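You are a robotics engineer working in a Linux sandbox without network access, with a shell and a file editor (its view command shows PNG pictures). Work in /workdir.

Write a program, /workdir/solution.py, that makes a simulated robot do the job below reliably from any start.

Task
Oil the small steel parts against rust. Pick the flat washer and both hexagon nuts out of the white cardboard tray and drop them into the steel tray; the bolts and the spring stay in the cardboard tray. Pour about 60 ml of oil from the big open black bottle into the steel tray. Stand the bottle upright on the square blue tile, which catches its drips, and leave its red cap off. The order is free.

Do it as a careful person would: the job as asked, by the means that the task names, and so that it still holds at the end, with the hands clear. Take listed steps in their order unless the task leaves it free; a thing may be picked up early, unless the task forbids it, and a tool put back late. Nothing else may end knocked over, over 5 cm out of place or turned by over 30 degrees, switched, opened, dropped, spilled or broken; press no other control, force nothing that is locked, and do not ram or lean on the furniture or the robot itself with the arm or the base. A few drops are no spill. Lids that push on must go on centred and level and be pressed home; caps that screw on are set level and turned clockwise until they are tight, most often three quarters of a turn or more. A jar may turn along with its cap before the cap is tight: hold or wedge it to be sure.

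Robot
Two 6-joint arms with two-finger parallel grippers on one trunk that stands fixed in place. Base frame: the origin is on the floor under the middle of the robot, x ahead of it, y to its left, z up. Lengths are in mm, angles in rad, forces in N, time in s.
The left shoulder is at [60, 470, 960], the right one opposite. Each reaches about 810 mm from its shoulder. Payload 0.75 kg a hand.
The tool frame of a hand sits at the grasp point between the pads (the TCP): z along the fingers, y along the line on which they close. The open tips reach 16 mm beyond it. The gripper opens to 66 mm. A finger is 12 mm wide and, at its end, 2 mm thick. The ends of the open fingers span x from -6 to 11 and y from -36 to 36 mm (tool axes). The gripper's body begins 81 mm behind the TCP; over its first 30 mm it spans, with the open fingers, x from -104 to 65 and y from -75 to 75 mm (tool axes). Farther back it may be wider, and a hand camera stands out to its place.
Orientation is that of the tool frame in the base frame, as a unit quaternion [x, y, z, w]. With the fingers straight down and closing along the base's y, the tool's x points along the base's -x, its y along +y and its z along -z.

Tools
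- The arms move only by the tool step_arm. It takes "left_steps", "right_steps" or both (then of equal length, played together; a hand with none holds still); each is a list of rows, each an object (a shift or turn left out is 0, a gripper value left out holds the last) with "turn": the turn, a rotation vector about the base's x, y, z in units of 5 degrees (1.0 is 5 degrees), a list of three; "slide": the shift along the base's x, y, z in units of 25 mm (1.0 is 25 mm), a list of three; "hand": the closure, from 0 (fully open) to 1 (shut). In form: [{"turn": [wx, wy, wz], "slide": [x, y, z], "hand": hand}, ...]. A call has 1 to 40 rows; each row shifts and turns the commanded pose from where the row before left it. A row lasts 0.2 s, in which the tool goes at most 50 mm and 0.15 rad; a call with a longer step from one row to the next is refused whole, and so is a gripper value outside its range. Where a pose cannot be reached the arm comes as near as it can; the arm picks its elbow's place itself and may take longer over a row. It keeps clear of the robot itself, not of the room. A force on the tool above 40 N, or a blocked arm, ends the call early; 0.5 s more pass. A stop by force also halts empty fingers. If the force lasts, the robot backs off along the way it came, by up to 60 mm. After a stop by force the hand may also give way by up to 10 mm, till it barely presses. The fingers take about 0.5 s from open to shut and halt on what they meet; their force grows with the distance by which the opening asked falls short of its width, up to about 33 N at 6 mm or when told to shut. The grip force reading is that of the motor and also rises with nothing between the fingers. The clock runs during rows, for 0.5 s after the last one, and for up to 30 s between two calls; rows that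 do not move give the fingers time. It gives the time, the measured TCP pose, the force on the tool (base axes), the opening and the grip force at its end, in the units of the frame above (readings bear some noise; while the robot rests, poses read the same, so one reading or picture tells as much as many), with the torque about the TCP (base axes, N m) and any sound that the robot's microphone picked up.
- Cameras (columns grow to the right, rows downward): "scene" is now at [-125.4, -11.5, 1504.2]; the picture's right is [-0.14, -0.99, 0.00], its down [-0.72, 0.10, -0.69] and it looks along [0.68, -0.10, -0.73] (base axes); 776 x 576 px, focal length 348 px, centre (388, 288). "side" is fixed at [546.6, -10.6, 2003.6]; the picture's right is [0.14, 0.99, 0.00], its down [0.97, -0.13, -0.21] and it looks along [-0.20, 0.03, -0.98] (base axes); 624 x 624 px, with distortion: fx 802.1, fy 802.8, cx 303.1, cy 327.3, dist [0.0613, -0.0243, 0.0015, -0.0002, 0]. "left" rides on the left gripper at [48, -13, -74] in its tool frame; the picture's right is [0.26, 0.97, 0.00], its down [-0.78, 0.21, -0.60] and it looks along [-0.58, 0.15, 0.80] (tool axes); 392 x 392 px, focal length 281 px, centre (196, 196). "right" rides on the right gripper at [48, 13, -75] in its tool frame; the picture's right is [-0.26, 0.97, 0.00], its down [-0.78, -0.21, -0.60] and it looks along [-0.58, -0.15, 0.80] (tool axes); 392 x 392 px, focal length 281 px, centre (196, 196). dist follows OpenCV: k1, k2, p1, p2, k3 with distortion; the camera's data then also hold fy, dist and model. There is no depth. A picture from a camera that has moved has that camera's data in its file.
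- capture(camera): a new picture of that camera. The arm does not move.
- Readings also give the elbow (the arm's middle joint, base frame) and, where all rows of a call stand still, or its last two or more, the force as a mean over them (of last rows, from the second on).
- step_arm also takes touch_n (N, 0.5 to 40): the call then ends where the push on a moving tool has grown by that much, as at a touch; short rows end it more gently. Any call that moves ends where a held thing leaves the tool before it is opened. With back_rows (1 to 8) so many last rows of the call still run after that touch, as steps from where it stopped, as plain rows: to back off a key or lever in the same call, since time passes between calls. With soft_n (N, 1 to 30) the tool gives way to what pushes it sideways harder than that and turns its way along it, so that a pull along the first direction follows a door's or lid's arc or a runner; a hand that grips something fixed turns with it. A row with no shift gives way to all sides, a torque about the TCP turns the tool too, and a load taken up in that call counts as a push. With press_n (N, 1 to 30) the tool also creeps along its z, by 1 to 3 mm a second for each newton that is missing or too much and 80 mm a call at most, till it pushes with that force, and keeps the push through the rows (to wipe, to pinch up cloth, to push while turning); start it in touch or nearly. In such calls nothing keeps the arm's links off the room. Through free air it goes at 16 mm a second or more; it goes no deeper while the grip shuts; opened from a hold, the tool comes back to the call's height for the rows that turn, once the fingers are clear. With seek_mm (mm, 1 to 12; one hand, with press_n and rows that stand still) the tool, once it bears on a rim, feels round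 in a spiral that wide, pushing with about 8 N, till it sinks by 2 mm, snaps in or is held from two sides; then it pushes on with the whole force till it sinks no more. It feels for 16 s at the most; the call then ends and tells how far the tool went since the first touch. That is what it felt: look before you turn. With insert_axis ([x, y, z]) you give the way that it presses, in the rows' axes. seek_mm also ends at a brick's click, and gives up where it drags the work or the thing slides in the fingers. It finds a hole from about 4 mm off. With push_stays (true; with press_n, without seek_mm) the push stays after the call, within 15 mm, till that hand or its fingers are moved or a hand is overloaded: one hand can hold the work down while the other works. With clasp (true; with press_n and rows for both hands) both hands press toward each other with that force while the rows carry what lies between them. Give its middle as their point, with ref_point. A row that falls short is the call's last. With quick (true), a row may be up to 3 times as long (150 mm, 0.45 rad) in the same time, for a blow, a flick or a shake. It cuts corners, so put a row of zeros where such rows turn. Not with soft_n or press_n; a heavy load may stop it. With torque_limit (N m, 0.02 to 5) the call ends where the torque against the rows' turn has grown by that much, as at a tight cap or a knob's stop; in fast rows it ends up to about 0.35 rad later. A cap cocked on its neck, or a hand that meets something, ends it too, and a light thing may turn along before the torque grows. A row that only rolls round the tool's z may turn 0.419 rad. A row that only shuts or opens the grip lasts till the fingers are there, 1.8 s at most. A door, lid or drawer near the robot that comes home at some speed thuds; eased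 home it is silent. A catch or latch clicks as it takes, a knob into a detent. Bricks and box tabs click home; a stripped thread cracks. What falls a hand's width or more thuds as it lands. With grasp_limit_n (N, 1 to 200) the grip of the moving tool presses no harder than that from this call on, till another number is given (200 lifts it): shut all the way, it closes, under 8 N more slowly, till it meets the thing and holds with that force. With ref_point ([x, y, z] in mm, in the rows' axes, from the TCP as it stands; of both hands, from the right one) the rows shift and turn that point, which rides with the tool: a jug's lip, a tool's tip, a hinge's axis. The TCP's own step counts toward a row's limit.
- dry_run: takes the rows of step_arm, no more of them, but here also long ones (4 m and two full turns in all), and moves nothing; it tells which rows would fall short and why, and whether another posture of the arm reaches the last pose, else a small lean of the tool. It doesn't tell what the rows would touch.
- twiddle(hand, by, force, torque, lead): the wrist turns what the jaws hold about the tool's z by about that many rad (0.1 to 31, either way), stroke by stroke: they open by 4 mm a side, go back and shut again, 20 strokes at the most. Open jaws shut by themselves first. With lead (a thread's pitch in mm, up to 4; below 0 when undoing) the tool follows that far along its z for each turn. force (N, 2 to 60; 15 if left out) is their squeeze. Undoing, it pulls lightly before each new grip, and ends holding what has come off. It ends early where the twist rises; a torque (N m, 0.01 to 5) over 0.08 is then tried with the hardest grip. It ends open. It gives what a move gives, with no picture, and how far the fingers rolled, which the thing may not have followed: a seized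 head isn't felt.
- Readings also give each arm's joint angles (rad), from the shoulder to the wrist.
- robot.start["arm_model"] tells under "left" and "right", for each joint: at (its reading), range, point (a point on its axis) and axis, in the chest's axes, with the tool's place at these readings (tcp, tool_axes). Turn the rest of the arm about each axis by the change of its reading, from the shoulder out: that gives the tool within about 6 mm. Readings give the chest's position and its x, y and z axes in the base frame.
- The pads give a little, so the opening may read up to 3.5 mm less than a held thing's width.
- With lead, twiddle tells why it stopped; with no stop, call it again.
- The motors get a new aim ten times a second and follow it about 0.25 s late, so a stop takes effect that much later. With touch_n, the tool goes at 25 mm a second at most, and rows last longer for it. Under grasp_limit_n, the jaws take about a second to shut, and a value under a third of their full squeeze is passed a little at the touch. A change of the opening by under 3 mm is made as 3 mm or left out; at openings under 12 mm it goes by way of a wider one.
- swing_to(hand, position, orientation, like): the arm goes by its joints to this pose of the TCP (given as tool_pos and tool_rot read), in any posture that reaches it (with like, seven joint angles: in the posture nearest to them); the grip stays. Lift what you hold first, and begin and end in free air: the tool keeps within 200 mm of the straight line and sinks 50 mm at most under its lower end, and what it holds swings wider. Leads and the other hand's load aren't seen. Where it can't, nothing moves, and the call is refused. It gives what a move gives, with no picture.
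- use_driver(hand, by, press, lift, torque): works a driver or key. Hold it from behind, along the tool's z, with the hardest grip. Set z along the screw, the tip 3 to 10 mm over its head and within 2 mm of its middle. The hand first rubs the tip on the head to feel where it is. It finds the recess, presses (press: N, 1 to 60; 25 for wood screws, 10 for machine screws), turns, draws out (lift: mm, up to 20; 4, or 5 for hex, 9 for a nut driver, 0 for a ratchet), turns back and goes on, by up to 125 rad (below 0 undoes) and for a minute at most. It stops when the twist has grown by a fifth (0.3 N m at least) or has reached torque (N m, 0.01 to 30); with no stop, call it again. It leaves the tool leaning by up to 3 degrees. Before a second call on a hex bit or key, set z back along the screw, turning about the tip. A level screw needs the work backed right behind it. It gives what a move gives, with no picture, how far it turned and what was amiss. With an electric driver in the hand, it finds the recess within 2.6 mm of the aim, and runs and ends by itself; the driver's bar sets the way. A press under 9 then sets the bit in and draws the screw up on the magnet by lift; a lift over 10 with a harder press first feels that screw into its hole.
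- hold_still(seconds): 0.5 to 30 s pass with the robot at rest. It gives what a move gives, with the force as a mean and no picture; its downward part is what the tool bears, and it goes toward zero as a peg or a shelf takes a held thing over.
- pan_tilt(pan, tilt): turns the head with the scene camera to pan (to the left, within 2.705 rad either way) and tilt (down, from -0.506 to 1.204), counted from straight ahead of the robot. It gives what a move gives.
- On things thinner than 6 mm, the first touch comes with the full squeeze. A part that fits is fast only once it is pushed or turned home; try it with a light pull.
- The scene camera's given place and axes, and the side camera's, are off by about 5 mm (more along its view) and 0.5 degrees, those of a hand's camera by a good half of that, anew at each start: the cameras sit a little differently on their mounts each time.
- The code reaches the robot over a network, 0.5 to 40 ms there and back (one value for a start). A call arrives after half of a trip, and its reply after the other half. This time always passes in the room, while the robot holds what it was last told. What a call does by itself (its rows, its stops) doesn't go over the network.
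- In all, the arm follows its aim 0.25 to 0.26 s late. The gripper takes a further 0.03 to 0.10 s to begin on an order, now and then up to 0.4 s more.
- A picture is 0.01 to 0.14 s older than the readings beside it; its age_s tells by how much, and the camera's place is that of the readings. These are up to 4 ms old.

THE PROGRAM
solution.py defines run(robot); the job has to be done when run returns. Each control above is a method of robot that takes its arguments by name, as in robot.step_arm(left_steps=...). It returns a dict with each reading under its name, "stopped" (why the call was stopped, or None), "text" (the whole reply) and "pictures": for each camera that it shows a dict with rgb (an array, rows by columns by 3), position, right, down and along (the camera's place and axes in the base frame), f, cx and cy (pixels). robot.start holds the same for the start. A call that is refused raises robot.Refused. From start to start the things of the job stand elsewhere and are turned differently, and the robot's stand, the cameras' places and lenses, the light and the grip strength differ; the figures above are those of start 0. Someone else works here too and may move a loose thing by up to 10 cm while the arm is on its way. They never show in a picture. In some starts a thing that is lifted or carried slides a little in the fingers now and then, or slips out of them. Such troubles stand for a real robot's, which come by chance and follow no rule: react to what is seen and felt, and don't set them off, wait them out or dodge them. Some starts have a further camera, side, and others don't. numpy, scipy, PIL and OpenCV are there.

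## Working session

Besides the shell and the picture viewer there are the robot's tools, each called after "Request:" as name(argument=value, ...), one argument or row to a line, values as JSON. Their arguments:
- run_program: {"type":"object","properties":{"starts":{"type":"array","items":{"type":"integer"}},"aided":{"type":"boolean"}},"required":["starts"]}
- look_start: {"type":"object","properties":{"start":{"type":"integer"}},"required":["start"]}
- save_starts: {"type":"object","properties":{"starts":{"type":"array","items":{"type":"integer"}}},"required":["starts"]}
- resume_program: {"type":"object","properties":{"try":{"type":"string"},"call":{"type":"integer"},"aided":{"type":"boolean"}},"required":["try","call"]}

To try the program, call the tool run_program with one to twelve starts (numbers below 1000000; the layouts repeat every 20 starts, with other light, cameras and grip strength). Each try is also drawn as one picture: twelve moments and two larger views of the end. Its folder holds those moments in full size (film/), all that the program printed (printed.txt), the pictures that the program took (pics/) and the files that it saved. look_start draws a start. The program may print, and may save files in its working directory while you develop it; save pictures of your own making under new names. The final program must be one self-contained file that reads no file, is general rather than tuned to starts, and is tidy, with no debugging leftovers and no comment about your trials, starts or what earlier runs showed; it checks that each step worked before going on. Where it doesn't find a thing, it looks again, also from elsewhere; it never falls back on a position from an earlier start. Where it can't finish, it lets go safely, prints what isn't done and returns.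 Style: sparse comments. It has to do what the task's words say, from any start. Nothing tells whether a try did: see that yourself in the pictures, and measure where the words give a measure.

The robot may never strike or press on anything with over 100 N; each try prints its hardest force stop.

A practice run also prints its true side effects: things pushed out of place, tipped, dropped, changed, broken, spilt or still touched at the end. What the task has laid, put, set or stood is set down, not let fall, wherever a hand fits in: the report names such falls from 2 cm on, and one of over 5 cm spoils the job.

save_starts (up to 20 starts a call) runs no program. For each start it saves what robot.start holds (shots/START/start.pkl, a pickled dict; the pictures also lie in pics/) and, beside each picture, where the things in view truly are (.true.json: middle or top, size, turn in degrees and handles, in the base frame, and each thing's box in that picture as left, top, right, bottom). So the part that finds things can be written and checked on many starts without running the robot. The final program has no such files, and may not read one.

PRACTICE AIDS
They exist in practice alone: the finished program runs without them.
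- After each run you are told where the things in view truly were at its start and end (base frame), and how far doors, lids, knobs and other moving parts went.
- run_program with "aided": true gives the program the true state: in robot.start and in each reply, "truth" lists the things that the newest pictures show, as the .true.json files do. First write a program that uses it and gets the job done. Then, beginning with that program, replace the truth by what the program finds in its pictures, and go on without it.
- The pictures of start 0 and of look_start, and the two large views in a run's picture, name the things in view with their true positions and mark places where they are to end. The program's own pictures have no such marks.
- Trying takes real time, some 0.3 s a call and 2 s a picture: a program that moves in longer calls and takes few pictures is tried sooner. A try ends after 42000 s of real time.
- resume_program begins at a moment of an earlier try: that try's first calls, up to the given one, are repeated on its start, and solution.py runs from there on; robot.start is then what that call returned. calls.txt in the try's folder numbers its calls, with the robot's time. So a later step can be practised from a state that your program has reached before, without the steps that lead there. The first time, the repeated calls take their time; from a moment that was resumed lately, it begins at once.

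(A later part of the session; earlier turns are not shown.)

```bash
cd /workdir && cat src/c_see.py
```

```text
# ---------------------------------------------------------------- seeing

TIP = np.array([3.6, 0.0, 16.0])          # middle of the fingertips' ends in the tool frame


def finger(depth, opening, side):
    """The four edges of a finger at these distances from its end: 4 x n x 3, tool frame."""
    d = np.asarray(depth, float)
    front, back, z = 8.7 + 0.204 * d, -1.4 - 0.317 * d, TIP[2] - d
    inner, outer = opening / 2 + 0.078 * d, opening / 2 + np.minimum(1.55 + 0.368 * d, 24)
    edges = [(front + 0.015 * d, outer), (front, inner), (back, inner), (back, outer)]
    return np.array([np.column_stack([x, side * y, z]) for x, y in edges])


class View:
    """A picture with the place of its camera: that of an arm at its readings, or the head's with its mount error."""

    def __init__(self, picture, arm=None, error=None):
        self.rgb = np.asarray(picture["rgb"], np.float32)
        self.f, self.centre = picture["f"], np.array([picture["cx"], picture["cy"]]) - 0.5
        self.arm, self.error, self.nudge = arm, error, np.zeros(6)
        self.size = np.array(self.rgb.shape[1::-1])
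        if arm:
            self.q, self.opening = arm.q.copy(), arm.width
        else:
            self.given = np.array(picture["position"], float), picture_axes(picture)
        self.free = self.unhidden()
        self.update()

    def update(self):
        eye, axes = self.arm.camera(self.q) if self.arm else self.given
        shift = self.nudge if self.arm else self.nudge + self.error
        self.eye, self.axes = eye + shift[:3] @ axes, turn(shift[3:]) @ axes

    def pixels(self, points):
        q = (points - self.eye) @ self.axes.T
        return np.where(q[..., 2:] > 5, q[..., :2] / np.maximum(q[..., 2:], 5) * self.f + self.centre, -1e4)

    def ground(self, uv, z):
        rays = np.concatenate([(uv - self.centre) / self.f, np.ones_like(uv[..., :1])], -1) @ self.axes
        return self.eye + rays * (z - self.eye[2]) / np.minimum(rays[..., 2:], -1e-3)

    def unhidden(self):
        """Mask of the picture without its border and the fingers."""
        mask = np.zeros(self.rgb.shape[:2], np.uint8)
        mask[3:-3, 3:-3] = 1
        for side in (-1, 1) if self.arm else ():
            q = (finger(np.arange(0, 90, 5), self.opening, side).reshape(-1, 3) - self.arm.mount) @ self.arm.mount_axes.T
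            q = q[q[:, 2] > 4]
            hull = cv2.convexHull(np.int32(q[:, :2] / q[:, 2:] * self.f + self.centre))
            cv2.fillConvexPoly(mask, hull, 0)
            cv2.polylines(mask, [hull], True, 0, 12)
        return mask

    def shade(self, kind):
        r, g, b = np.moveaxis(self.rgb, 2, 0)
        if kind == "blue":
            return 1.5 * np.maximum(b - r, 0) / (b + 30)
        grey = np.log((r + g + b) / 3 + 12)
        return grey if kind == "light" else -grey


def sample(image, uv, outside=0):
    return map_coordinates(image, [uv[..., 1], uv[..., 0]], order=1, cval=outside, output=np.float32)


def rounded(a, b, r, z, n=4):
    angles = [(k + np.arange(n + 1) / max(n, 1)) * np.pi / 2 for k in range(4)]
    signs = [(1, 1), (-1, 1), (-1, -1), (1, -1)]
    return np.array([[i * (a - r) + r * np.cos(t), j * (b - r) + r * np.sin(t), z]
                     for ts, (i, j) in zip(angles, signs) for t in ts])


def block(a, b, low, high):
    return np.vstack([rounded(a, b, 0, low, 0), rounded(a, b, 0, high, 0)])


class Thing:
    """A thing made of convex parts; `place` is its x, y and yaw, `foot` the height of its frame."""

    def __init__(self, name, parts, shade, period, foot=BENCH):
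        self.name, self.parts, self.shade, self.period, self.foot = name, parts, shade, period, foot
        self.faces = [np.unique(ConvexHull(part).equations.round(4), axis=0) for part in parts]
        self.place = np.zeros(3)

    @property
    def at(self):
        return np.array([self.place[0], self.place[1], self.foot])

    def world(self, points):
        return np.asarray(points, float) @ yawed(self.place[2]).T + self.at

    def own(self, points):
        return (points - self.at) @ yawed(self.place[2])

    def covers(self, eye, points, part, reach=1.0):
        """Whether the sight lines to the points (own frame) cross that part."""
        normal, offset = self.faces[part][:, :3], self.faces[part][:, 3] - 2.5
        start, slope = normal @ eye + offset, (points - eye) @ normal.T
        t = -start / np.where(np.abs(slope) < 1e-9, 1e-9, slope)
        return np.where(slope < 0, t, 0).max(1) < np.minimum(np.where(slope >= 0, t, 9).min(1), reach)

    def outline(self, eye, count):
        """Points of the outline seen from eye (own frame), with the outward directions there."""
        eye, rings = self.own(eye), []
        for part in self.parts:
            q = (part - eye) @ frame(part.mean(0) - eye, [0.3, 0.9, 0.2])
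            flat = np.float32(q[:, :2] / np.maximum(q[:, 2:], 1))
            order = cv2.convexHull(flat, returnPoints=False)[:, 0]
            order = np.r_[order, order[0]]
            rings.append((part[order], np.r_[0, np.linalg.norm(np.diff(flat[order], axis=0), axis=1).cumsum()]))
        step, found = sum(ring[1][-1] for ring in rings) / count, []
        for k, (ring, length) in enumerate(rings):
            s = np.arange(step / 2, length[-1], step)
            i = np.searchsorted(length, s) - 1
            edge = ring[i + 1] - ring[i]
            points = ring[i] + edge * ((s - length[i]) / (length[i + 1] - length[i]))[:, None]
            out = unit(np.cross(edge, points - eye))
            out *= np.sign(((points - self.parts[k].mean(0)) * out).sum(1))[:, None]
            keep = np.ones(len(s), bool)
            for other in set(range(len(rings))) - {k}:
                keep &= ~self.covers(eye, points, other, 9)
            found.append((points[keep], out[keep]))
        return [np.vstack(a) for a in zip(*found)]

    def marks(self, view, others=(), count=160):
        """The outline's visible points (own frame), their pixels and the outward directions in the picture."""
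        points, out = self.outline(view.eye, count)
        world = self.world(points)
        uv, out = view.pixels(world), unit((out @ yawed(self.place[2]).T @ view.axes.T)[:, :2])
        keep = sample(view.free, uv) > 0.9
        for other in others:
            for part in range(len(other.parts)) if other is not self else ():
                keep &= ~other.covers(other.own(view.eye), other.own(world), part)
        return points[keep], uv[keep], out[keep]

    def prepare(self, view, gap):
        return np.where(view.free, cv2.GaussianBlur(view.shade(self.shade), (0, 0), gap / 2), np.nan), None

    def contrast(self, image, uv, out, gap):
        inner, outer = sample(image, uv - gap * out, np.nan), sample(image, uv + gap * out, np.nan)
        return np.nan_to_num(0.45 * np.tanh(np.maximum(inner - outer, -0.15) / 0.45))


class Pan(Thing):
    """An open tray that shows by the bright line of its rim, which is the second half of its corners."""

    def outline(self, eye, count):
        rim = self.parts[0][len(self.parts[0]) // 2:]
        rim = np.vstack([rim, rim[:1]])
        length = np.r_[0, np.linalg.norm(np.diff(rim, axis=0), axis=1).cumsum()]
        s = (np.arange(count) + 0.5) / count * length[-1]
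        i = np.searchsorted(length, s) - 1
        points = np.column_stack([np.interp(s, length, c) for c in rim.T])
        return points, unit(np.cross(rim[i + 1] - rim[i], points - self.own(eye)))

    core = np.array([[x, y, 44] for x in np.linspace(-85, 85, 6) for y in np.linspace(-54, 54, 4)])

    def prepare(self, view, gap):
        """The lines in the picture, and what is unlike a plain grey floor."""
        grey = view.shade("light")
        fine, wide = (cv2.GaussianBlur(grey, (0, 0), s) for s in (0.7, 2))
        lines = cv2.dilate(np.clip(4 * (fine - wide), -0.05, 0.4), np.ones((2 * int(gap / 1.3) + 1,) * 2))
        rough = np.minimum(2 * np.hypot(cv2.Sobel(wide, -1, 1, 0), cv2.Sobel(wide, -1, 0, 1)) / 3, 0.3)
        colour = np.ptp(view.rgb, axis=2) / (view.rgb.max(2) + 20)
        bright = np.abs(wide - np.median(grey)) - 0.3
        return lines * view.free, (rough + np.clip(np.maximum(colour - 0.2, bright), 0, 0.4)) * view.free

    def contrast(self, image, uv, out, gap):
        return sample(image, uv)


LIP, NECK = 209.5, 16.4


class Bottle(Thing):
    """The oil bottle: dark but for its label, with a black mouth."""

    core = np.array([[x, y, LIP] for x, y in ((0, 0), (7, 0), (-7, 0), (0, 7), (0, -7))] + [[0, 0, z] for z in (30, 60, 90)])

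    def __init__(self):
        rings = [(50, 23, 12, 0), (58, 25.3, 16, 5), (58, 25.3, 16, 142.5), (53, 24.7, 15, 152.5), (27.5, 19.3, 13, 183.5), (18, 18, 17, 191)]
        body = np.vstack([rounded(*ring) for ring in rings] + [block(16, 28, 8, 140)])
        neck = np.vstack([rounded(NECK, NECK, NECK, z, 6) for z in (190, LIP)])
        super().__init__("oil bottle", [body, neck], "dark", np.pi)

    def prepare(self, view, gap):
        grey = view.rgb.mean(2)
        ratio = grey / np.median(grey)
        odd = np.where(ratio > 2.2, 0.5, np.clip((ratio - 0.25) / 0.65, 0, 1)) * 0.25 - 0.15
        return super().prepare(view, gap)[0], None if view.arm else odd

    def contrast(self, image, uv, out, gap):
        step = np.nan_to_num(sample(image, uv - gap * out, np.nan) - sample(image, uv + gap * out, np.nan))
        return np.where(step < -0.45, 0.1, 0.3 * np.tanh(np.maximum(step, -0.1) / 0.3))


def make_things():
    tile = Thing("blue tile", [block(75, 75, 7.2, 7.8)], "blue", np.pi / 2)
    card = Thing("cardboard tray", [block(100, 55, 0, 40)], "light", np.pi)
    steel = Pan("steel tray", [np.vstack([rounded(126, 75, 6, 40), rounded(134, 84, 9, 85)])], "line", np.pi)
    return tile, card, steel, Bottle()


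def search(thing, views, middle, span, step, yaws, others=()):
    """Tries the thing's outline on a grid of places, leaves it at the best and returns the contrast there."""
    line = np.arange(-span, span + 0.1, step)
    shifts = np.stack(np.meshgrid(line, line, [0]), -1).reshape(-1, 3)
    scores, counts = np.zeros((2, len(yaws), len(shifts)))
    for view in views:
        gap = max(0.6 * step * view.f / np.linalg.norm(np.r_[middle[:2], thing.foot + 50] - view.eye), 1.2)
        image, odd = thing.prepare(view, gap)
        for i, yaw in enumerate(yaws):
            thing.place[:] = middle[0], middle[1], yaw
            points, _, out = thing.marks(view, others, 72)
            scores[i] += thing.contrast(image, view.pixels(thing.world(points) + shifts[:, None]), out, gap).sum(1)
            if odd is not None:
                scores[i] -= sample(odd, view.pixels(thing.world(thing.core) + shifts[:, None])).mean(1) * len(points)
            counts[i] += len(points)
    scores /= np.maximum(counts, 40)
    i, k = np.unravel_index(scores.argmax(), scores.shape)
    thing.place[:] = middle[0] + shifts[k, 0], middle[1] + shifts[k, 1], yaws[i]
    return scores[i, k]


def sharpen(thing, views, span, others=()):
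    """Searches round the thing's place on finer and finer grids."""
    turns = thing.period / 2 if span > 20 else 0.2
    while span > 2:
        score = search(thing, views, thing.place.copy(), span, span / 4, thing.place[2] + np.linspace(-turns, turns, 11), others)
        span, turns = span / 2.5, turns / 3
    return score


def find(thing, view, others=()):
    """Searches the part of the bench where the thing can be worked on, in a picture of the head."""
    found = []
    for x in (330, 450, 570):
        for y in (-60, 60, 180, 300) if "tray" in thing.name else (-330, -210, -90, 30):
            for yaws in np.array_split(np.arange(0, thing.period, 0.11), 3):
                found.append((search(thing, [view], (x, y), 60, 6, yaws, others), *thing.place))
    best = []
    for _, *place in sorted(found, reverse=True)[:10]:
        thing.place[:] = place
        best.append((sharpen(thing, [view], 14, others), *thing.place))
    score, *thing.place[:] = max(best)
    return score


def edges(view, thing, others, reach):
    """Measures where the outline's points truly lie in the picture, within reach pixels."""
    points, uv, out = thing.marks(view, others)
    s = np.arange(-reach - 2, reach + 2.01, 0.25)
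    channel = {"blue": view.rgb[..., 2], "light": view.rgb[..., 1], "dark": -view.rgb.mean(2)}[thing.shade]
    along = out[:, ::-1] * [1, -1]
    profile = sum(map_coordinates(channel, np.moveaxis((uv + k * along)[:, None] + s[:, None] * out[:, None], 2, 0)[::-1],
                                  order=1, mode="nearest") for k in (-1.5, 0, 1.5)) / 3
    slope = -4 * gaussian_filter1d(profile, 3, axis=1, order=1)[:, 8:-8]
    k = slope.argmax(1)
    keep = (slope.max(1) > (1.5 if thing.shade == "dark" else 6)) & (k > 0) & (k < slope.shape[1] - 1)
    return view, thing, points[keep], (uv + s[k + 8, None] * out)[keep], out[keep]


def misses(measured):
    for view in {m[0] for m in measured}:
        view.update()
    return np.concatenate([((view.pixels(thing.world(points)) - uv) * out).sum(1) for view, thing, points, uv, out in measured])


def adjust(errors, unknowns, scale):
    """Robust least squares over arrays that are changed in place; unknowns are (array, expected value, spread)."""
    expected, spread = (np.concatenate([np.broadcast_to(u[k], u[0].shape) for u in unknowns]) for k in (1, 2))
    ends = np.cumsum([len(u[0]) for u in unknowns])[:-1]

    def cost(x):
        for u, part in zip(unknowns, np.split(expected + x * spread, ends)):
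            u[0][:] = part
        e = errors()
        return np.r_[np.sign(e) * scale * np.sqrt(np.log1p((e / scale) ** 2)) / 1.5, x]

    x = (np.concatenate([u[0] for u in unknowns]) - expected) / spread
    cost(least_squares(cost, x, method="lm", diff_step=1e-6, xtol=1e-4, ftol=1e-4).x)


def fit(views, things, others, unknowns, reaches):
    """Lays the things' outlines on the pictures' edges; returns the share of each outline that is met."""
    for reach in reaches:
        measured = [edges(view, thing, others, reach) for view in views for thing in things]
        adjust(lambda: misses(measured), unknowns, max(reach / 5, 0.6))
    met = np.array([(np.abs(misses([m])) < 1).sum() for m in measured])
    return (met / [max(len(thing.marks(view, others)[0]), 25) for view in views for thing in things]).reshape(len(views), -1)


def aim_view(view, things, others):
    """Finds by how much an uncalibrated hand camera is turned and shifted."""
    line = np.radians(np.arange(-12, 12.1, 0.75))
    turns = np.stack(np.meshgrid(line, line, np.radians(np.arange(-8, 8.1, 2))), -1).reshape(-1, 3)
    axes, score = Rotation.from_rotvec(turns).as_matrix() @ view.axes, 0
    for thing in things:
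        image = thing.prepare(view, 5)[0]
        points, _, out = thing.marks(view, others, 80)
        q = np.einsum("kij,nj->kni", axes, thing.world(points) - view.eye)
        score = score + thing.contrast(image, q[..., :2] / np.maximum(q[..., 2:], 1) * view.f + view.centre, out, 5).sum(1)
    view.nudge[3:] = turns[score.argmax()]
    view.update()
    fit([view], things, others, [(view.nudge, 0, [30, 30, 30, 0.2, 0.2, 0.2])], (14, 9, 5, 3))


def fit_mount(arm, views):
    """Places the hand's camera by the edges of the fingers in its pictures."""
    greys = [view.shade("light") for view in views]
    edge = np.median([np.hypot(cv2.Sobel(g, -1, 1, 0), cv2.Sobel(g, -1, 0, 1)) for g in greys], 0)
    view, t, lines = views[0], np.linspace(0.12, 0.88, 8)[:, None], []
    for side in (-1, 1):
        f = finger([0, 50, 70], view.opening, side)
        notch = np.array([[2.8, 1.5, -2.7], [10.4, 4.2, -37.7], [-13.5, 5.4, -52.7]])
        notch = (notch + [0, view.opening / 2, 0]) * [1, side, 1]
        lines += [f[0, :2], f[1, :2], f[2, ::2], f[1:3, 0], notch[:2], notch[::2]]
    points = np.vstack([a + t * (b - a) for a, b in lines])
    along = np.repeat([unit(b - a) for a, b in lines], len(t), 0)

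    def pixels(p, x):
        q = (p - arm.mount - x[..., None, :3]) @ (turn(x.reshape(-1, 6)[0, 3:]) @ arm.mount_axes).T
        return q[..., :2] / q[..., 2:] * view.f + view.centre

    line = np.arange(-9.6, 9.7, 0.6)
    grid = np.stack(np.meshgrid(line, line, line, 0, 0, 0), -1).reshape(-1, 6)
    x = grid[np.nanmean(sample(cv2.GaussianBlur(np.minimum(edge, 0.8), (0, 0), 1.5), pixels(points, grid), np.nan), 1).argmax()]
    for reach in (4, 3, 2):
        uv, s = pixels(points, x), np.arange(-reach, reach + 0.01, 0.25)
        tangent = unit(pixels(points + along, x) - uv)
        out = tangent[:, ::-1] * [1, -1]
        profile = sum(sample(edge, (uv + k * tangent)[:, None] + s[:, None] * out[:, None]) for k in range(-2, 3)) / 5
        profile = gaussian_filter1d(profile, 2.5, axis=1)
        keep, seen = profile.max(1) > 0.2, uv + s[profile.argmax(1), None] * out
        adjust(lambda: 4 * ((pixels(points, x) - seen) * out).sum(1)[keep], [(x, 0, [3, 3, 3, 0.005, 0.005, 0.005])], 2)
    arm.mount, arm.mount_axes = arm.mount + x[:3], turn(x[3:]) @ arm.mount_axes
    for view in views:
        view.free = view.unhidden()
        view.update()


def calibrate(arms, views, head, guides, others):
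    """Fits the arms' joint offsets, the head camera's error and the guides' places to all views at once."""
    unknowns = [(arm.cal, 0, [0.02, 0.015, 0.015, 0.05, 0.03, 0.05, 1.5, 1.5, 1.5, 0.003, 0.003, 0.003]) for arm in arms]
    unknowns += [(head.error, 0, [3, 3, 5, 0.007, 0.007, 0.007])] + [(g.place, g.place.copy(), [30, 30, 0.2]) for g in guides]
    measured = [edges(view, guide, others, 3) for view in views + [head] for guide in guides]
    for view in views:
        view.nudge[:] = 0
    for scale in (30, 3):
        adjust(lambda: misses(measured), unknowns, scale)
    return fit(views + [head], guides, others, unknowns, (5, 3, 2))
```

```bash
cd /workdir && cat src/d_parts.py src/f_job.py
```

```text
# ---------------------------------------------------------------- small parts

class Part:
    """A washer or nut that lies flat: its outer and inner half widths, height, number of sides and the height to hold it at."""

    def __init__(self, name, outer, inner, height, sides, hold):
        self.name, self.outer, self.inner, self.height, self.sides, self.hold = name, outer, inner, height, sides, hold

    def fits(self, opening):
        return -4 < opening - 2 * self.outer < 3

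    def ring(self, half, yaw, count):
        """Points round the ring (as complex numbers) and the outward directions there."""
        a = (np.arange(count) + 0.5) * 2 * np.pi / count
        face = a - wrap(a, 2 * np.pi / self.sides)
        return half / np.cos(a - face) * np.exp(1j * (a + yaw)), np.exp(1j * (face + yaw))

    def stencil(self, yaw):
        stencil = np.zeros((71, 71), complex)
        for half, share in (self.outer, 0.7), (self.inner, 0.3):
            points, out = self.ring(half, yaw, 360)
            at = np.round(points * FINE + 35 + 35j)
            np.add.at(stencil, (at.imag.astype(int), at.real.astype(int)), share / 360 * out ** 2)
        return stencil


WASHER, NUT = Part("washer", 14, 5.3, 2, 360, 0), Part("nut", 8, 4.2, 8, 6, 2)
FINE = 2                                  # pixels a millimetre in a plan
FLOOR = 4                                 # the cardboard's thickness


def plan(view, tray, half, height):
    """The picture laid flat on a level over the tray: grid points, edge directions as doubled angles, free mask."""
    x, y = np.meshgrid(*(np.arange(-h, h, 1 / FINE) for h in half))
    grid = tray.world(np.dstack([x, y, np.full_like(x, height)]))
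    uv = view.pixels(grid)
    r, g, b = (np.log(sample(view.rgb[..., k], uv) + 15) for k in range(3))
    edge = power = 0
    for channel, blur, gain in ((r + g + b) / 3, 1.2, 1), ((r + g) / 2 - b, 1.8, 3):
        smooth = cv2.GaussianBlur(gain * channel, (0, 0), blur)
        slope = (cv2.Sobel(smooth, -1, 1, 0) + 1j * cv2.Sobel(smooth, -1, 0, 1)) / 8
        edge, power = edge + slope ** 2, power + np.abs(slope) ** 2
    free = sample(view.free, uv) > 0.9
    return grid, free * edge / (power + 0.018 ** 2), free


def spot(part, view, tray, half, floor, least=0.5):
    """All places in the tray where such a part shows, best first: score, the middle of its foot, yaw of a flat."""
    grid, edge, free = plan(view, tray, half, floor + part.height)
    yaws = np.arange(0, 2 * np.pi / part.sides - 0.01, 0.07)
    scores = []
    for yaw in yaws:
        stencil = part.stencil(yaw)
        match = cv2.filter2D(edge.real, -1, stencil.real) + cv2.filter2D(edge.imag, -1, stencil.imag)
        scores.append(match / np.maximum(cv2.filter2D(np.float32(free), -1, np.abs(stencil)), 0.7))
    best, found = cv2.GaussianBlur(np.max(scores, 0), (0, 0), 0.8), []
    while best.max() > least:
        i, j = np.unravel_index(best.argmax(), best.shape)
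        found.append((best[i, j], grid[i, j] - part.height * UP, tray.place[2] + yaws[np.argmax([s[i, j] for s in scores])]))
        cv2.circle(best, (int(j), int(i)), int(1.5 * part.outer * FINE), 0, -1)
    return found


def clutter(view, tray, low):
    """A function that gives the distance from points to what lies in the cardboard tray, but for the (foot, part) in low."""
    grid, edge, _ = plan(view, tray, (94, 49), FLOOR + 6)
    strong = np.abs(edge) > 0.9
    for at, part in low:
        strong &= np.linalg.norm((grid - at)[..., :2], axis=2) > part.outer + 4
    taken = cv2.erode(cv2.dilate(np.uint8(strong), np.ones((7, 7))), np.ones((11, 11)))
    distance = cv2.distanceTransform(1 - taken, cv2.DIST_L2, 5) - cv2.distanceTransform(taken, cv2.DIST_L2, 5)
    return lambda points: sample(distance / FINE, (tray.own(points)[:, :2] + [94, 49]) * FINE, 20)


def wall_gap(tray, half, thick, top, points):
    p = tray.own(points)
    q = np.abs(p[:, :2]) - half
    outside = np.linalg.norm(np.maximum(q, 0), axis=1) + np.minimum(q.max(1), 0)
    gaps = np.column_stack([np.maximum(outside, -outside - thick), p[:, 2] - top])
    return (np.linalg.norm(np.maximum(gaps, 0), axis=1) + np.minimum(gaps.max(1), 0)).min()


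def hand_points(arm, opening):
    """Points on the fingers and on the fronts of their rail, the bracket and the camera, in the tool frame."""
    edges = np.array([finger(np.arange(0, 97, 3), opening, side) for side in (-1, 1)])
    fingers = np.array([edges, (edges + np.roll(edges, 1, 1)) / 2])
    rail = np.stack(np.meshgrid(np.linspace(-40, 40, 9), np.linspace(-75, 75, 16), -81), -1)
    bracket = np.stack(np.meshgrid(np.linspace(-104, -45, 7), np.linspace(-25, 25, 6), -88), -1)
    camera = arm.mount + np.array([[i, j, 0] for i in (-12, 0, 12) for j in (-12, 0, 12)]) @ arm.mount_axes
    return np.vstack([points.reshape(-1, 3) for points in (fingers, rail, bracket, camera)])


def pinches(arm, part, at, yaw, card, steel, free):
    """Ways to pinch the part with both fingertips low beside it, the roomiest first: cost, TCP from the part, rotation, opening."""
    found = []
    for facing in np.radians(np.arange(60, 281, 5)):
        off_flat = wrap(facing + np.pi / 2 - yaw, 2 * np.pi / part.sides)
        width = 2 * part.outer * np.cos(np.pi / part.sides - abs(off_flat)) / np.cos(np.pi / part.sides)
        for play in 2.5, 3.5:
            points = hand_points(arm, width + 2 * play)
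            for lean, aside in itertools.product(np.radians(np.arange(-20, 21, 5)), (-2, 0, 2)):
                R = frame(-UP, heading(facing)) @ turn([0, lean, 0])
                raised = 5 * abs(np.sin(lean)) + aside * R[2, 0]
                offset = -R @ (TIP + [aside, 0, 0]) + (raised + part.hold) * UP
                world = at + offset + points @ R.T
                cost = (np.exp(-wall_gap(card, (100, 55), 3, 40, world) / 2)
                        + np.exp((3 - wall_gap(steel, (135, 85), 12, 86, world)) / 3)
                        + 0.8 * np.exp(-free(world[world[:, 2] < at[2] + 7]).min() / 1.5)
                        + np.exp(-play / 1.2) + 2 * (raised / (part.height - part.hold)) ** 2 + 0.8 * lean ** 2
                        + 0.01 * aside ** 2 + 0.35 * np.sin(3 * off_flat) ** 2 + 0.02 * (facing - 2.8) ** 2)
                found.append((cost, offset, R, width + 2 * play))
    return sorted(found, key=lambda way: way[0])
# ---------------------------------------------------------------- the job

HOME = np.array([0.0, -0.45, 1.33, 0.0, 2.05, 0.0])
PARKED = {"left": 0.8, "right": 0.0}      # waist angles that leave the head a free view
SURE = {"blue tile": 0.2, "cardboard tray": 0.17, "steel tray": 0.06, "oil bottle": 0.2}
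# Camera places (from the thing looked at) and headings in degrees that tell an arm's joint offsets apart.
SIGHTS = {
    "left": [(-180, 90, 260, 90), (-170, -40, 230, 170), (-20, -60, 280, 240), (-50, 90, 250, 90), (-40, 60, 360, 170)],
    "right": [(-180, -150, 270, 180), (-100, -150, 230, 250), (-90, -30, 250, 300), (-150, 160, 250, 140), (-10, -20, 370, 160)],
}
SLANT = np.radians(37)                    # how steeply the fingers point down at the bottle


def slanted(facing):
    return frame(np.cos(SLANT) * heading(facing) - np.sin(SLANT) * UP, -UP)


def by_neck(foot, facing):
    return foot + 7 * heading(facing) + 198 * UP - slanted(facing) @ TIP, slanted(facing)


def by_body(foot, facing):
    return foot - 4 * heading(facing) + 110 * UP, slanted(facing)


class Bench:
    """The robot and what it knows of the things on the bench."""

    def __init__(self, robot):
        self.robot = robot
        self.left, self.right = Arm(robot, "left"), Arm(robot, "right")
        self.things = self.tile, self.card, self.steel, self.bottle = make_things()
        self.head_error = np.zeros(6)
        self.hold = None                  # the held bottle's foot and attitude in the right hand's frame

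    def head(self):
        return View(self.robot.capture(camera="scene")["pictures"]["scene"], error=self.head_error)

    def shot(self, arm):
        return View(self.robot.capture(camera=arm.name)["pictures"][arm.name], arm)

    def park(self, arm):
        raised = np.r_[arm.goal[0], HOME[1:]]
        arm.follow(arm.swing(raised) + arm.swing(np.r_[PARKED[arm.name], HOME[1:]], raised))

    def locate(self, things):
        """Finds the things with the head, turning it where one does not show; returns the last view."""
        pan, tilt = self.robot.start["head pan, tilt"]
        for k, (left, down) in enumerate([(0, 0), (0.25, 0.1), (-0.25, 0.1), (0, -0.15)]):
            if k:
                self.robot.pan_tilt(pan=pan + left, tilt=min(tilt + down, 1.2))
            view = self.head()
            things = [thing for thing in things if find(thing, view) < SURE[thing.name]]
            if not things:
                return view
        raise Trouble(f"the {things[0].name} is not to be seen")

    def survey(self):
        """Finds the things, and calibrates both arms and all cameras on the tile and the cardboard tray."""
        guides = self.tile, self.card
        for _ in range(3):
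            for arm in self.left, self.right:
                self.park(arm)
            self.locate(self.things)
            views = self.sights(self.right, self.tile, self.card) + self.sights(self.left, self.card, self.tile)
            head = self.head()
            met = calibrate([self.left, self.right], views, head, guides, self.things)
            say('met', met.max(1).round(2).tolist())
            if met.max(1).min() > 0.5:
                for thing in self.steel, self.bottle:
                    say(sharpen(thing, views + [head], 14, self.things))
                return
        raise Trouble("the cameras do not agree")

    def sights(self, arm, near, far):
        views = []
        for *offset, facing in SIGHTS[arm.name]:
            q = arm.joints_for(*arm.looking(near.at + offset, 0.8 * near.at + 0.2 * far.at, np.radians(facing)), HOME)
            if q is not None:
                arm.follow(arm.swing(q), hand=66, rest=1)
                views.append(self.shot(arm))
        if len(views) < 3:
            raise Trouble(f"the {near.name} is out of reach")
        self.park(arm)
        fit_mount(arm, views)
        for view in views:
            aim_view(view, (near, far), self.things)
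        return views

    def look(self, arm, eye, target, facings):
        """A picture from the arm's camera at eye, with the first of the headings (degrees) that can be reached."""
        for facing in facings:
            q = arm.posture(*arm.looking(eye, target, np.radians(facing)))
            if q is not None:
                arm.follow(arm.swing(q), hand=66, rest=1)
                return self.shot(arm)
        raise Trouble(f"the {arm.name} camera cannot get to {np.round(eye)}")

    def parts_in_card(self):
        """Looks into both halves of the cardboard tray; returns score, foot, yaw, kind and view of each part."""
        views, found = [], []
        for along in -45, 45:
            at = self.card.at + along * heading(self.card.place[2] % np.pi)
            views.append(self.look(self.left, at + [-35, 0, 240], at + [-10, 0, 0], (185, 205, 225, 245)))
        for part in NUT, WASHER:
            hits = [(*hit, part, view) for view in views for hit in spot(part, view, self.card, (100, 55), FLOOR)]
            for hit in sorted(hits, key=lambda hit: -hit[0]):
                if all(np.linalg.norm(hit[1] - other[1]) > 6 for other in found):
                    found.append(hit)
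        return found

    def pinch(self, at, yaw, part, free):
        """Picks the part up; returns whether it is between the fingers, which end above the trays."""
        arm = self.left
        for cost, offset, R, opening in pinches(arm, part, at, yaw, self.card, self.steel, free)[:200]:
            above = arm.posture(at + offset - 125 * R[:, 2], R)
            if cost < 3 and above is not None and arm.joints_for(at + offset, R, above) is not None:
                break
        else:
            raise Trouble(f"the fingers have no room round a {part.name}")
        say('pinch',part.name,at,round(cost,2),np.degrees(np.arctan2(R[1,0],R[0,0])).round(),R[:,2]*100,round(opening,1))

        def short(distance):
            return at + offset - distance * R[:, 2], R

        arm.follow(arm.swing(above), hand=opening - 7 * (part is WASHER))
        arm.follow(arm.line(*short(36), 15), rest=1)
        note(arm,'hover')
        seen = [hit[1] for hit in spot(part, self.shot(arm), self.card, (100, 55), FLOOR) if np.linalg.norm(hit[1] - at) < 5]
        say('seen',[s-at for s in seen])
        if seen:
            at = seen[0]
            limit = arm.sink(short, (30, 24, 19, 15), 25)[1] + 4
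            height = arm.sink(short, (11, 8, 5), limit)[0]
            self.shot(arm)
            if part is WASHER and height < 7:
                # Its neighbours would wedge the fingers up off the floor: nudge them aside.
                arm.grip(opening + 7)
                arm.grip(opening)
                note(arm,'spread');self.shot(arm)
                height = arm.sink(short, (3, 1.5, 0, -1, -2, -3), limit)[0]
            elif height < 7:
                height = arm.sink(short, (2.5, 0), limit)[0]
            self.shot(arm)
            if height < 0.55 * part.height:
                arm.grip(0)
                note(arm,'grip');self.shot(arm)
                if not part.fits(arm.width):
                    arm.grip(opening)
        clear = arm.line(*short(40), 6)
        arm.follow(clear + arm.line(*short(125), 20, clear[-1]), rest=1)
        note(arm,'lifted');self.shot(arm)
        return bool(seen) and part.fits(arm.width)

    def drop(self, part, spot_number):
        """Lets the held part go a little above the steel tray's floor; returns whether it was held until then."""
        arm = self.left
        x, y = [(-80, -30), (-80, 5), (-50, -15)][spot_number % 3]
        at = self.steel.at + yawed(wrap(self.steel.place[2], np.pi)) @ [x, y, 0]
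        R = frame(0.3 * unit((at - arm.shoulder) * [1, 1, 0]) - UP, arm.pose()[1][:, 0])
        above = at - R @ TIP + 120 * UP
        arm.play(arm.line(above, R, 20))
        if part.fits(arm.width):
            arm.play(arm.line(above - 56 * UP, R, 12), rest=1)
        held = part.fits(arm.width)
        note(arm,'drop');self.shot(arm)
        arm.grip(2 * part.outer + 10)
        self.shot(arm)
        arm.follow(arm.line(above, R))
        return held

    def move_parts(self):
        done = 0
        for _ in range(6):
            found = self.parts_in_card()
            say([(round(h[0],2),h[3].name,h[1]) for h in found])
            if not found:
                break
            _, at, yaw, part, view = found[0]
            low = [(at, part)] + [(hit[1], WASHER) for hit in found if hit[3] is WASHER]
            if self.pinch(at, yaw, part, clutter(view, self.card, low)):
                done += self.drop(part, done)
        say('done',done)

    def stays(self, thing, views):
        """Looks for the thing round its place; returns whether it is still there, and else takes its new place."""
        old = thing.place.copy()
        here = sharpen(thing, views, 14, self.things)
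        near = thing.place.copy()
        there = find(thing, views[0], self.things)
        away = np.linalg.norm((thing.place - old)[:2]) > 12 or abs(wrap(thing.place[2] - old[2], thing.period)) > 0.2
        if away:
            there = sharpen(thing, views, 14, self.things)
        say('stays',thing.name,round(here,3),round(there,3),near-old,np.degrees(near-old)[2].round(1),thing.place-old)
        if away and there > 1.15 * here:
            return False
        thing.place[:] = near
        return True

    def take(self, grasp, width):
        """Grips the bottle at the pose that grasp() gives for its present place; returns whether it is held."""
        arm, bottle = self.right, self.bottle

        def short(distance):
            return p - distance * R[:, 2], R

        p, R = grasp()
        arm.follow(arm.line(*short(110), 20), hand=66, rest=1)
        note(arm,'pre')
        if not self.stays(bottle, [self.head(), self.shot(arm)]):
            return False
        p, R = grasp()
        limit = arm.sink(short, (100, 88, 76), 25)[1] + 8
        if arm.sink(short, (62, 48, 34, 20, 10, 4, 0), limit)[0] < 3:
            self.shot(arm)
            arm.grip(0)
            note(arm,'grip');self.shot(arm)
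            if abs(arm.width - width) < 4:
                p, R = arm.pose()
                foot = R.T @ (bottle.at - p) * [1, 0, 1]
                self.hold = foot, R.T @ yawed(bottle.place[2])
                return True
        self.let_go()
        return False

    def let_go(self):
        arm = self.right
        self.hold, arm.load = None, 0.0
        arm.grip(66)
        p, R = arm.pose()
        arm.follow(arm.line(p - 110 * R[:, 2], R, 12))

    def holding(self, foot, attitude):
        """The right hand's pose with the held bottle's foot there."""
        R = attitude @ self.hold[1].T
        return foot - R @ self.hold[0], R

    def carry(self, poses, step=15):
        arm, path = self.right, [self.right.goal]
        arm.load = 3.0
        for pose in poses:
            path += arm.line(*self.holding(*pose), step, path[-1])
        width = arm.width
        arm.follow(path[1:], rest=1)
        note(arm,'carry')
        if arm.width < width - 6:
            raise Trouble("the bottle slipped out of the fingers")

    def set_down(self, yaw):
        """Lowers the bottle, which hangs over the tile, until the tile bears it."""
        arm = self.right

        def above(height):
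            return self.holding(self.tile.at + (8 + height) * UP, yawed(yaw))

        while not self.stays(self.tile, [self.head()]):
            self.carry([(self.tile.at + 24 * UP, yawed(yaw))])
        limit = arm.sink(above, (13, 10, 7), 25)[1] + 5
        arm.sink(above, np.arange(4, -12, -1.5), limit)
        p, R = arm.pose()
        self.bottle.place[:] = *(p + R @ self.hold[0])[:2], yaw
        self.bottle.foot = BENCH + 8
        self.shot(arm)
        self.let_go()
        self.shot(arm)

    def onto_tile(self, yaw):
        """Carries the bottle by its neck, low over the bench, onto the tile, and turns its wide side along yaw."""
        arm, bottle = self.right, self.bottle
        start = bottle.place[2]
        spin = wrap(yaw - start, np.pi)
        facing = bearing(bottle.at - arm.shoulder) - spin / 5
        p, R = by_neck(bottle.at, facing)
        q = arm.posture(p - 110 * R[:, 2] + 40 * UP, R)
        arm.follow(arm.swing(q), hand=66)
        if not self.take(lambda: by_neck(bottle.at, facing), 2 * NECK - 2):
            return False
        start = bottle.place[2]
        spin += wrap(yaw - start - spin, np.pi)
        low, goal = bottle.at * [1, 1, 0] + (BENCH + 24) * UP, self.tile.at + 24 * UP
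        self.carry([(low + t * (goal - low), yawed(start + spin * max(0, 1.5 * t - 0.5))) for t in np.linspace(0, 1, 7)], 10)
        self.set_down(start + spin)
        bottle.place[2] = yaw
        return True

    def tipped(self, yaw, tilt):
        """Foot and attitude of the held bottle with that tilt, its lip over the steel tray and all clear of the rim."""
        attitude = turn(-tilt * heading(yaw)) @ yawed(yaw)
        hand = (np.array(list(itertools.product((-104, 65), (-75, 75), (-81, -111)))) - self.hold[0]) @ self.hold[1]
        lowest = (np.vstack([hand, *self.bottle.parts]) @ attitude[2]).min()
        share = min(tilt / np.radians(55), 1)
        lip = share * self.spout() + (1 - share) * self.tile.at
        return np.r_[(lip - attitude @ [0, NECK, LIP])[:2], BENCH + 100 - lowest], attitude

    def spout(self):
        return self.steel.at + yawed(wrap(self.steel.place[2], np.pi)) @ [-55, -22, 0]
```

```bash
cd /workdir && cat dev/mk.sh dev/dbg.py dev/e10.py dev/e8.py dev/load.py dev/sh.py dev/fake2.py
```

```text
#!/bin/bash
cd /workdir; cat src/[a-f]_*.py dev/dbg.py "$@" > solution.py; python3 -m pyflakes solution.py 2>/dev/null | head; python3 -c "import ast;ast.parse(open('solution.py').read())"
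import pickle
np.set_printoptions(precision=1, suppress=True, linewidth=160)
LOG=[];OUT=open('out.txt','w',buffering=1)
def say(*a): print(*a,file=OUT)
def truth(r,name):
    return [t for t in r['truth'] if name in t['name']][0]
def note(a,tag):
    (p,R),(g,Q)=a.pose(),a.pose(a.goal);L=a.reply
    say(f"{tag:8s} t={L['clock']:.1f} {a.name[0]} p={p} err={p-g} {np.degrees(rotvec(R@Q.T))} F={np.array(L[a.name+'_force'])} S={a.support():.1f} w={a.width} q={np.round(a.q,2).tolist()} {L['stopped'] or ''}")
def cap(robot,c,tag='',arms=()):
    r=robot.capture(camera=c); LOG.append((tag,c,r,[(a.name,a.q.copy(),a.width,a.reply['clock']) for a in arms])); return r
def save(): pickle.dump(LOG,open('log.pkl','wb'))
def look_pose(a,C,T,roll=0):
    C=np.array(C,float); d=unit(np.array(T,float)-C)
    R=turn(d*roll)@frame(d,[0,0,-1])@frame(a.mount_axes[2],[1,0,0]).T
    return C-R@a.mount,R
def down(deg): return frame([0,0,-1],heading(np.radians(deg)))
VIEWS=[]
_shot,_head=Bench.shot,Bench.head
def _keep(self,v,tag):
    VIEWS.append(dict(tag=TAG[0],cam=tag,rgb=np.uint8(v.rgb),f=v.f,centre=v.centre,q=getattr(v,'q',None),opening=getattr(v,'opening',None),given=getattr(v,'given',None),clock=max(self.left.reply['clock'],self.right.reply['clock']),places=[t.place.copy() for t in self.things],qs=(self.left.q.copy(),self.right.q.copy())));return v
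TAG=['']
Bench.shot=lambda self,arm:_keep(self,_shot(self,arm),arm.name)
Bench.head=lambda self:_keep(self,_head(self),'scene')
def dump(b):
    arms={a.name:{k:v for k,v in a.__dict__.items() if k!='robot'} for a in(b.left,b.right)}
    pickle.dump(dict(views=VIEWS,arms=arms,places=[t.place for t in b.things],head_error=b.head_error,log=LOG),open('log.pkl','wb'))
def report(b):
    for a in(b.left,b.right): say(a.name,np.degrees(a.cal[:6]),a.cal[6:9],np.degrees(a.cal[9:]),a.mount)
    say(b.head_error[:3],np.degrees(b.head_error[3:]),[np.r_[t.place[:2],np.degrees(t.place[2])] for t in b.things])
def where(b,tag):
    r=b.robot.capture(camera='scene')
    if 'truth' not in r: return
    try:
        t,u=truth(r,'motor oil'),truth(r,'wall tile')
        say('TRUE',tag,'bottle-tile',(np.array(t['centre'])-u['centre']),'yaw',t['yaw']%180,'tilt',t['tilt'],'| est',(b.bottle.place-b.tile.place)[:2],round(np.degrees(b.bottle.place[2])%180,1))
    except IndexError: say('TRUE',tag,'not seen')
def run(robot):
    b=Bench(robot);l,r=b.left,b.right;D=np.radians
    try:
        b.survey();report(b);where(b,'start')
        TAG[0]='neck';H=D(40)
        say(b.onto_tile(H));where(b,'on tile')
        TAG[0]='side'
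        say(b.take(lambda:by_body(b.bottle.at,b.bottle.place[2]),55));where(b,'held')
        H=b.bottle.place[2]
        b.carry([(b.bottle.at+40*UP,yawed(H)),b.tipped(H,0)]+[b.tipped(H,D(t)) for t in(15,30,45,55,65)]);where(b,'tipped')
        TAG[0]='watch'
        b.look(l,b.card.at+[-40,60,330],b.card.at,(185,205,225))
        b.look(l,b.steel.at+[-120,150,270],b.steel.at+[-10,0,44],(135,150,165,185));note(l,'watch')
        TAG[0]='pour';first=b.shot(l);first=b.shot(l);th=65;n=0
        def amber(v):
            r_,g_,b_=np.moveaxis(cv2.GaussianBlur(v.rgb,(0,0),1),2,0);return np.log((r_+g_+20)/(2*b_+20))
        grid=b.steel.world(np.dstack([*np.meshgrid(np.arange(-100,0,1.),np.arange(-50,30,1.)),np.full((80,100),44)]))
        def tilt(): return np.degrees(np.arccos((r.pose()[1]@b.hold[1])[2,2]))
        while th<110:
            th+=3 if th<80 else .5
            r.creep(*b.holding(*b.tipped(H,D(th))));v=b.shot(l)
            wet=(sample(amber(v)-amber(first),v.pixels(grid))>.12).sum();say('tilt',th,round(tilt(),2),r.reply['clock'],wet)
            if wet>60: break
        for k in range(6):
            for i in range(10):
                r.read(robot.hold_still(seconds=1 if i<5 else 3));b.shot(l);say('tilt',th,round(tilt(),2),r.reply['clock'])
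            th+=1;r.creep(*b.holding(*b.tipped(H,D(th))))
        b.carry([b.tipped(H,D(t)) for t in(85,75,65)]);TAG[0]='after'
        for i in range(3): r.read(robot.hold_still(seconds=5));b.shot(l)
        b.carry([b.tipped(H,D(t)) for t in(55,45,30,15,0)]+[(b.tile.at+24*UP,yawed(H))])
        TAG[0]='down';b.set_down(H);where(b,'end')
        b.park(r)
    except Trouble as e: say('TROUBLE',e)
    finally: dump(b)
def run(robot):
    b=Bench(robot);l,r=b.left,b.right
    try:
        b.survey();report(b);note(l,'done')
        TAG[0]='parts'
        b.look(l,b.card.at+[-40,60,330],b.card.at,(185,205,225))
        b.move_parts()
        TAG[0]='steel'
        b.look(l,b.steel.at+[-110,20,260],b.steel.at+[-60,0,44],(205,225,245,265));note(l,'steel')
        b.look(l,b.steel.at+[-140,60,230],b.steel.at+[-60,0,44],(205,225,245,265));note(l,'steel')
        b.look(l,b.card.at+[-40,60,330],b.card.at,(185,205,225))
        b.park(l)
        b.head()
    except Trouble as e: say('TROUBLE',e)
    finally: dump(b)
import pickle,sys,json,glob,time,os
for _f in sorted(glob.glob('/workdir/src/[a-e]_*.py')): exec(compile(open(_f).read(),_f,'exec'))
np.set_printoptions(precision=2, suppress=True, linewidth=200)
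def start(s): return pickle.load(open(f'/workdir/shots/{s}/start.pkl','rb'))
def rob(s): return type('R',(),dict(start=start(s)))
def true(s,name):
    for f in glob.glob(f'/workdir/shots/{s%20}/pics/*.true.json'):
        for t in json.load(open(f))['things']:
            if name in t['name']: return np.array([*t['centre'][:2],np.radians(t['yaw'])])
TN={'blue tile':'wall tile','cardboard tray':'cardboard parts','steel tray':'steel parts','oil bottle':'motor oil'}
def OFF(s): return np.array([50,50,0] if s%20==0 else [0,50,0] if s%20 in(4,5,9) else [0,0,0])
def perr(th,s):
    t=true(s,TN[th.name])
    if 'tray' in th.name: t=np.array([330,80,np.radians(-84)] if 'card' in th.name else [490,80,0.])+OFF(s)
    e=th.place-t;e[2]=np.degrees(wrap(e[2],th.period));return e
def draw(v,things,others=(),s=1):
    m=cv2.resize(np.uint8(255*(v.rgb[...,::-1]/255)**.7),None,fx=s,fy=s,interpolation=cv2.INTER_CUBIC)
    for t in things:
        for u in t.marks(v,others,90)[1]: cv2.circle(m,tuple(np.int32((u+.5)*s)),1,(0,255,255),-1)
    return m
def mont(ims,cols,f='/workdir/v/m.png'):
    ims=list(ims);ims+=[ims[0]*0]*(-len(ims)%cols);cv2.imwrite(f,np.vstack([np.hstack(ims[k:k+cols]) for k in range(0,len(ims),cols)]))
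def logof(d):
    L=pickle.load(open(glob.glob(f'/workdir/runs/{d}/log.pkl')[0],'rb'));A={}
    for n,dd in L['arms'].items(): A[n]=Arm.__new__(Arm);A[n].__dict__.update(dd)
    T=make_things()
    for t,p in zip(T,L['places']): t.place[:]=p
    V=[]
    for r in L['views']:
        pic=dict(rgb=r['rgb'],f=r['f'],cx=r['centre'][0]+.5,cy=r['centre'][1]+.5)
        if r['cam']=='scene':
            pic.update(position=r['given'][0],right=r['given'][1][0],down=r['given'][1][1],along=r['given'][1][2]);v=View(pic,error=L['head_error'])
        else:
            a=A[r['cam']];a.q,a.width=r['q'],r['opening'];v=View(pic,a)
        v.tag,v.cam,v.clock,v.places,v.qs=r['tag'],r['cam'],r['clock'],r['places'],r['qs'];V.append(v)
    return A,T,V,L
def plot(series,w=392,h=260,title=''):
    m=np.full((h,w,3),255,np.uint8);X=np.concatenate([s[0] for s in series]);Y=np.concatenate([s[1] for s in series])
    x0,x1,y0,y1=X.min(),X.max()+1e-9,Y.min(),Y.max()+1e-9
    px=lambda x,y:np.int32(np.column_stack([25+(np.asarray(x)-x0)/(x1-x0)*(w-35),h-20-(np.asarray(y)-y0)/(y1-y0)*(h-40)]))
    for lo,hi,k in((x0,x1,0),(y0,y1,1)):
        st=10**np.floor(np.log10((hi-lo)/2));st*=1 if (hi-lo)/st<8 else 2 if (hi-lo)/st<14 else 5
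        for t in np.arange(np.ceil(lo/st)*st,hi,st):
            p=px([t,t],[y0,y1]) if k==0 else px([x0,x1],[t,t]);cv2.line(m,tuple(p[0]),tuple(p[1]),(220,220,220));cv2.putText(m,f'{t:g}',tuple(p[0]+([-8,14] if k==0 else [-24,4])),0,.35,(0,0,0))
    for x,y,c,line in series:
        p=px(x,y)
        if line: cv2.polylines(m,[p],False,c,1,cv2.LINE_AA)
        for u in p: cv2.circle(m,tuple(u),2,c,-1)
    cv2.putText(m,title,(30,13),0,.45,(0,0,0));return m
exec(open('/workdir/dev/load.py').read())
A,T,V,L=logof(sys.argv[1]);V=[v for v in V if v.tag.startswith(sys.argv[2])];sl=eval('np.s_['+(sys.argv[4] if len(sys.argv)>4 else ':')+']')
ims=[]
for v in V[sl]:
    m=cv2.resize(np.uint8(v.rgb[...,::-1]),(300,300),interpolation=cv2.INTER_AREA);cv2.putText(m,f'{v.tag} {v.clock:.0f}',(3,14),0,.5,(0,255,255));ims.append(m)
mont(ims,int(sys.argv[3]))
# crash check with perception stubbed out
import sys,os
exec(open('/workdir/dev/fake.py').read().split("if __name__")[0])
ld={};exec(open('/workdir/dev/load.py').read(),ld)
os.chdir('/tmp')
for s in map(int,sys.argv[1].split(',')):
    g={};exec(open('/workdir/solution.py').read(),g);B=g['Bench']
    def survey(b):
        for a in(b.left,b.right): b.park(a)
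        b.tile.place[:]=ld['true'](s,'wall tile');b.bottle.place[:]=ld['true'](s,'motor oil')
        b.card.place[:]=np.array([330,80,1.68])+ld['OFF'](s);b.steel.place[:]=np.array([490,80,0])+ld['OFF'](s)
    B.survey=survey;B.stays=lambda *a:True
    grip=g['Arm'].grip
    def fg(a,o,**k):
        grip(a,o,**k)
        if o==0:
            z=a.pose()[0][2];w=31 if z>1080 else 55 if z>980 else 17
            a.width=a.robot.st[a.name+'_gripper_width']=w
        return a.width
    g['Arm'].grip=fg
    r=Fake(s,g['Arm']);g['run'](r);Q=np.array([t[2] for t in r.trace if t[1]=='right']);print(s,r.n,'calls',round(r.st['clock']),'min elbow',Q[:,2].min().round(2),'min q6',Q[:,4].min().round(2),end=' ');sys.stdout.flush();os.system('grep TROUBLE /tmp/out.txt || echo')
```

```bash
cd /workdir && cat runs/016_start2/out.txt | grep -v '^d[0-9-]' | cut -c1-220 | awk 'NR<30 || /tilt/ && NR%5==0 || !/tilt/' | head -90; python3 dev/sh.py 016_start2 pour 6 '::4'
```

```text
met [0.95, 0.98, 0.99, 0.98, 1.0, 1.0, 0.98, 1.0, 1.0, 1.0, 0.99]
0.11417116514387754
0.19642383092409604
left [-0.   0.1 -0.   1.8 -2.1 -3.7] [-0.8 -0.1 -0.6] [-0.2  0.   0. ] [ 49.8 -12.2 -78. ]
right [ 1.6  0.8 -0.8 -5.8  0.6 -1.9] [-0.6  0.   2. ] [ 0.4  0.1 -0. ] [ 47.   14.4 -73.7]
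[ 2.4 -1.5 -0.6] [ 0.1 -0.3  0.5] [array([ 307.6, -181. ,    3. ]), array([332.7,  76.2,  95.8]), array([491.7,  75.7,  -0.3]), array([ 479.9, -164. ,   41.8])]
TRUE start bottle-tile [173.  17. 107.] yaw 41.0 tilt 0 | est [172.2  17. ] 41.8
pre      t=84.9 r p=[ 406.5 -216.  1184.5] err=[ 0.2  2.3 -2.2] [-0.3 -0.2  0.4] F=[12.6  6.3  9.4] S=10.8 w=66.0 q=[0.6, -0.31, 1.74, 0.12, 0.77, 0.0] 
stays oil bottle 0.267 0.321 [-1.5  2.1 -0. ] -2.0 [-0.4  2.   0.1]
grip     t=101.0 r p=[ 477.  -163.5 1121.7] err=[1.5 0.5 1.2] [ 0.  -0.1 -0.1] F=[-9.5 -6.4 -0.4] S=-3.8 w=35.4 q=[0.6, -0.02, 1.66, 0.12, 0.57, 0.01] 
False
TRUE on tile bottle-tile [173.  17. 107.] yaw 41.0 tilt 0 | est [170.7  19.1] 39.7
pre      t=106.8 r p=[ 406.9 -220.  1088.9] err=[-0.8  0.6  2.7] [-0.1 -0.5  0.3] F=[1.5 0.5 7.1] S=6.8 w=66.0 q=[0.55, -0.3, 2.06, 0.32, 0.46, -0.24] 
stays oil bottle 0.224 0.309 [ 2.1 -0.6  0.1] 6.1 [-1.3 -0.1 -0. ]
grip     t=120.5 r p=[ 478.5 -165.  1021. ] err=[0.8 0.3 1. ] [ 0.5  0.2 -0.3] F=[-9.1 -7.4  0.7] S=-6.3 w=55.6 q=[0.52, 0.06, 1.9, 0.77, 0.33, -0.75] 
True
TRUE held bottle-tile [172.  20. 108.] yaw 41.0 tilt 1 | est [172.8  18.5] 45.8
carry    t=128.8 r p=[ 501.4  -13.2 1058.8] err=[ -2.3   2.3 -20.9] [-1.   2.7  0.1] F=[3.3 1.5 2.6] S=4.0 w=55.7 q=[1.0, 0.49, 1.33, -1.28, 0.77, 0.44] 
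TRUE tipped bottle-tile [194. 172. 145.] yaw 44.0 tilt 64 | est [172.8  18.5] 45.8
watch    t=135.1 l p=[ 414.2  171.2 1116.5] err=[ 0.2 -0.3 -0.4] [0.4 0.5 0.2] F=[ 17.7 -10.7  10. ] S=16.8 w=66.0 q=[0.56, 0.25, 1.11, 0.3, 1.64, -0.12] 
tilt 68 67.72 136.1 0
tilt 71 70.8 137.1 0
tilt 74 74.23 138.0 0
tilt 77 76.77 139.0 0
tilt 80 79.91 139.9 0
tilt 80.5 80.5 140.9 0
tilt 81.0 80.92 141.8 0
tilt 81.5 81.92 142.8 0
tilt 82.0 81.92 143.7 0
tilt 82.5 82.09 144.7 0
tilt 85.0 85.34 149.5 0
tilt 87.5 87.5 154.3 0
tilt 90.0 89.91 159.1 0
tilt 91.5 91.8 165.1
tilt 91.5 91.8 176.8
tilt 92.5 92.74 191.4
tilt 92.5 92.74 203.1
tilt 93.5 93.63 217.7
tilt 93.5 93.63 229.4
tilt 94.5 94.87 244.1
tilt 94.5 94.87 255.8
tilt 95.5 95.29 270.4
tilt 95.5 95.36 282.1
tilt 96.5 96.8 296.7
tilt 96.5 96.86 308.4
carry    t=322.7 r p=[ 503.3  -15.9 1080.2] err=[-0.4 -0.3  0.5] [ 0.3  0.3 -0.3] F=[ -1.2   0.5 -11.3] S=-11.5 w=55.4 q=[1.0, 0.47, 1.32, -1.31, 0.78, 0.46] 
carry    t=345.7 r p=[ 304.9 -186.6 1051.6] err=[-1.1 -2.8  6.6] [ 0.5 -1.3  0.5] F=[ 0.8 -0.2  7.4] S=6.5 w=55.4 q=[0.87, -0.46, 2.33, -0.12, 0.32, 0.29] 
stays blue tile 0.261 0.261 [-1.4  1.4  0. ] 0.3 [-1.6  1.5  0. ]
```

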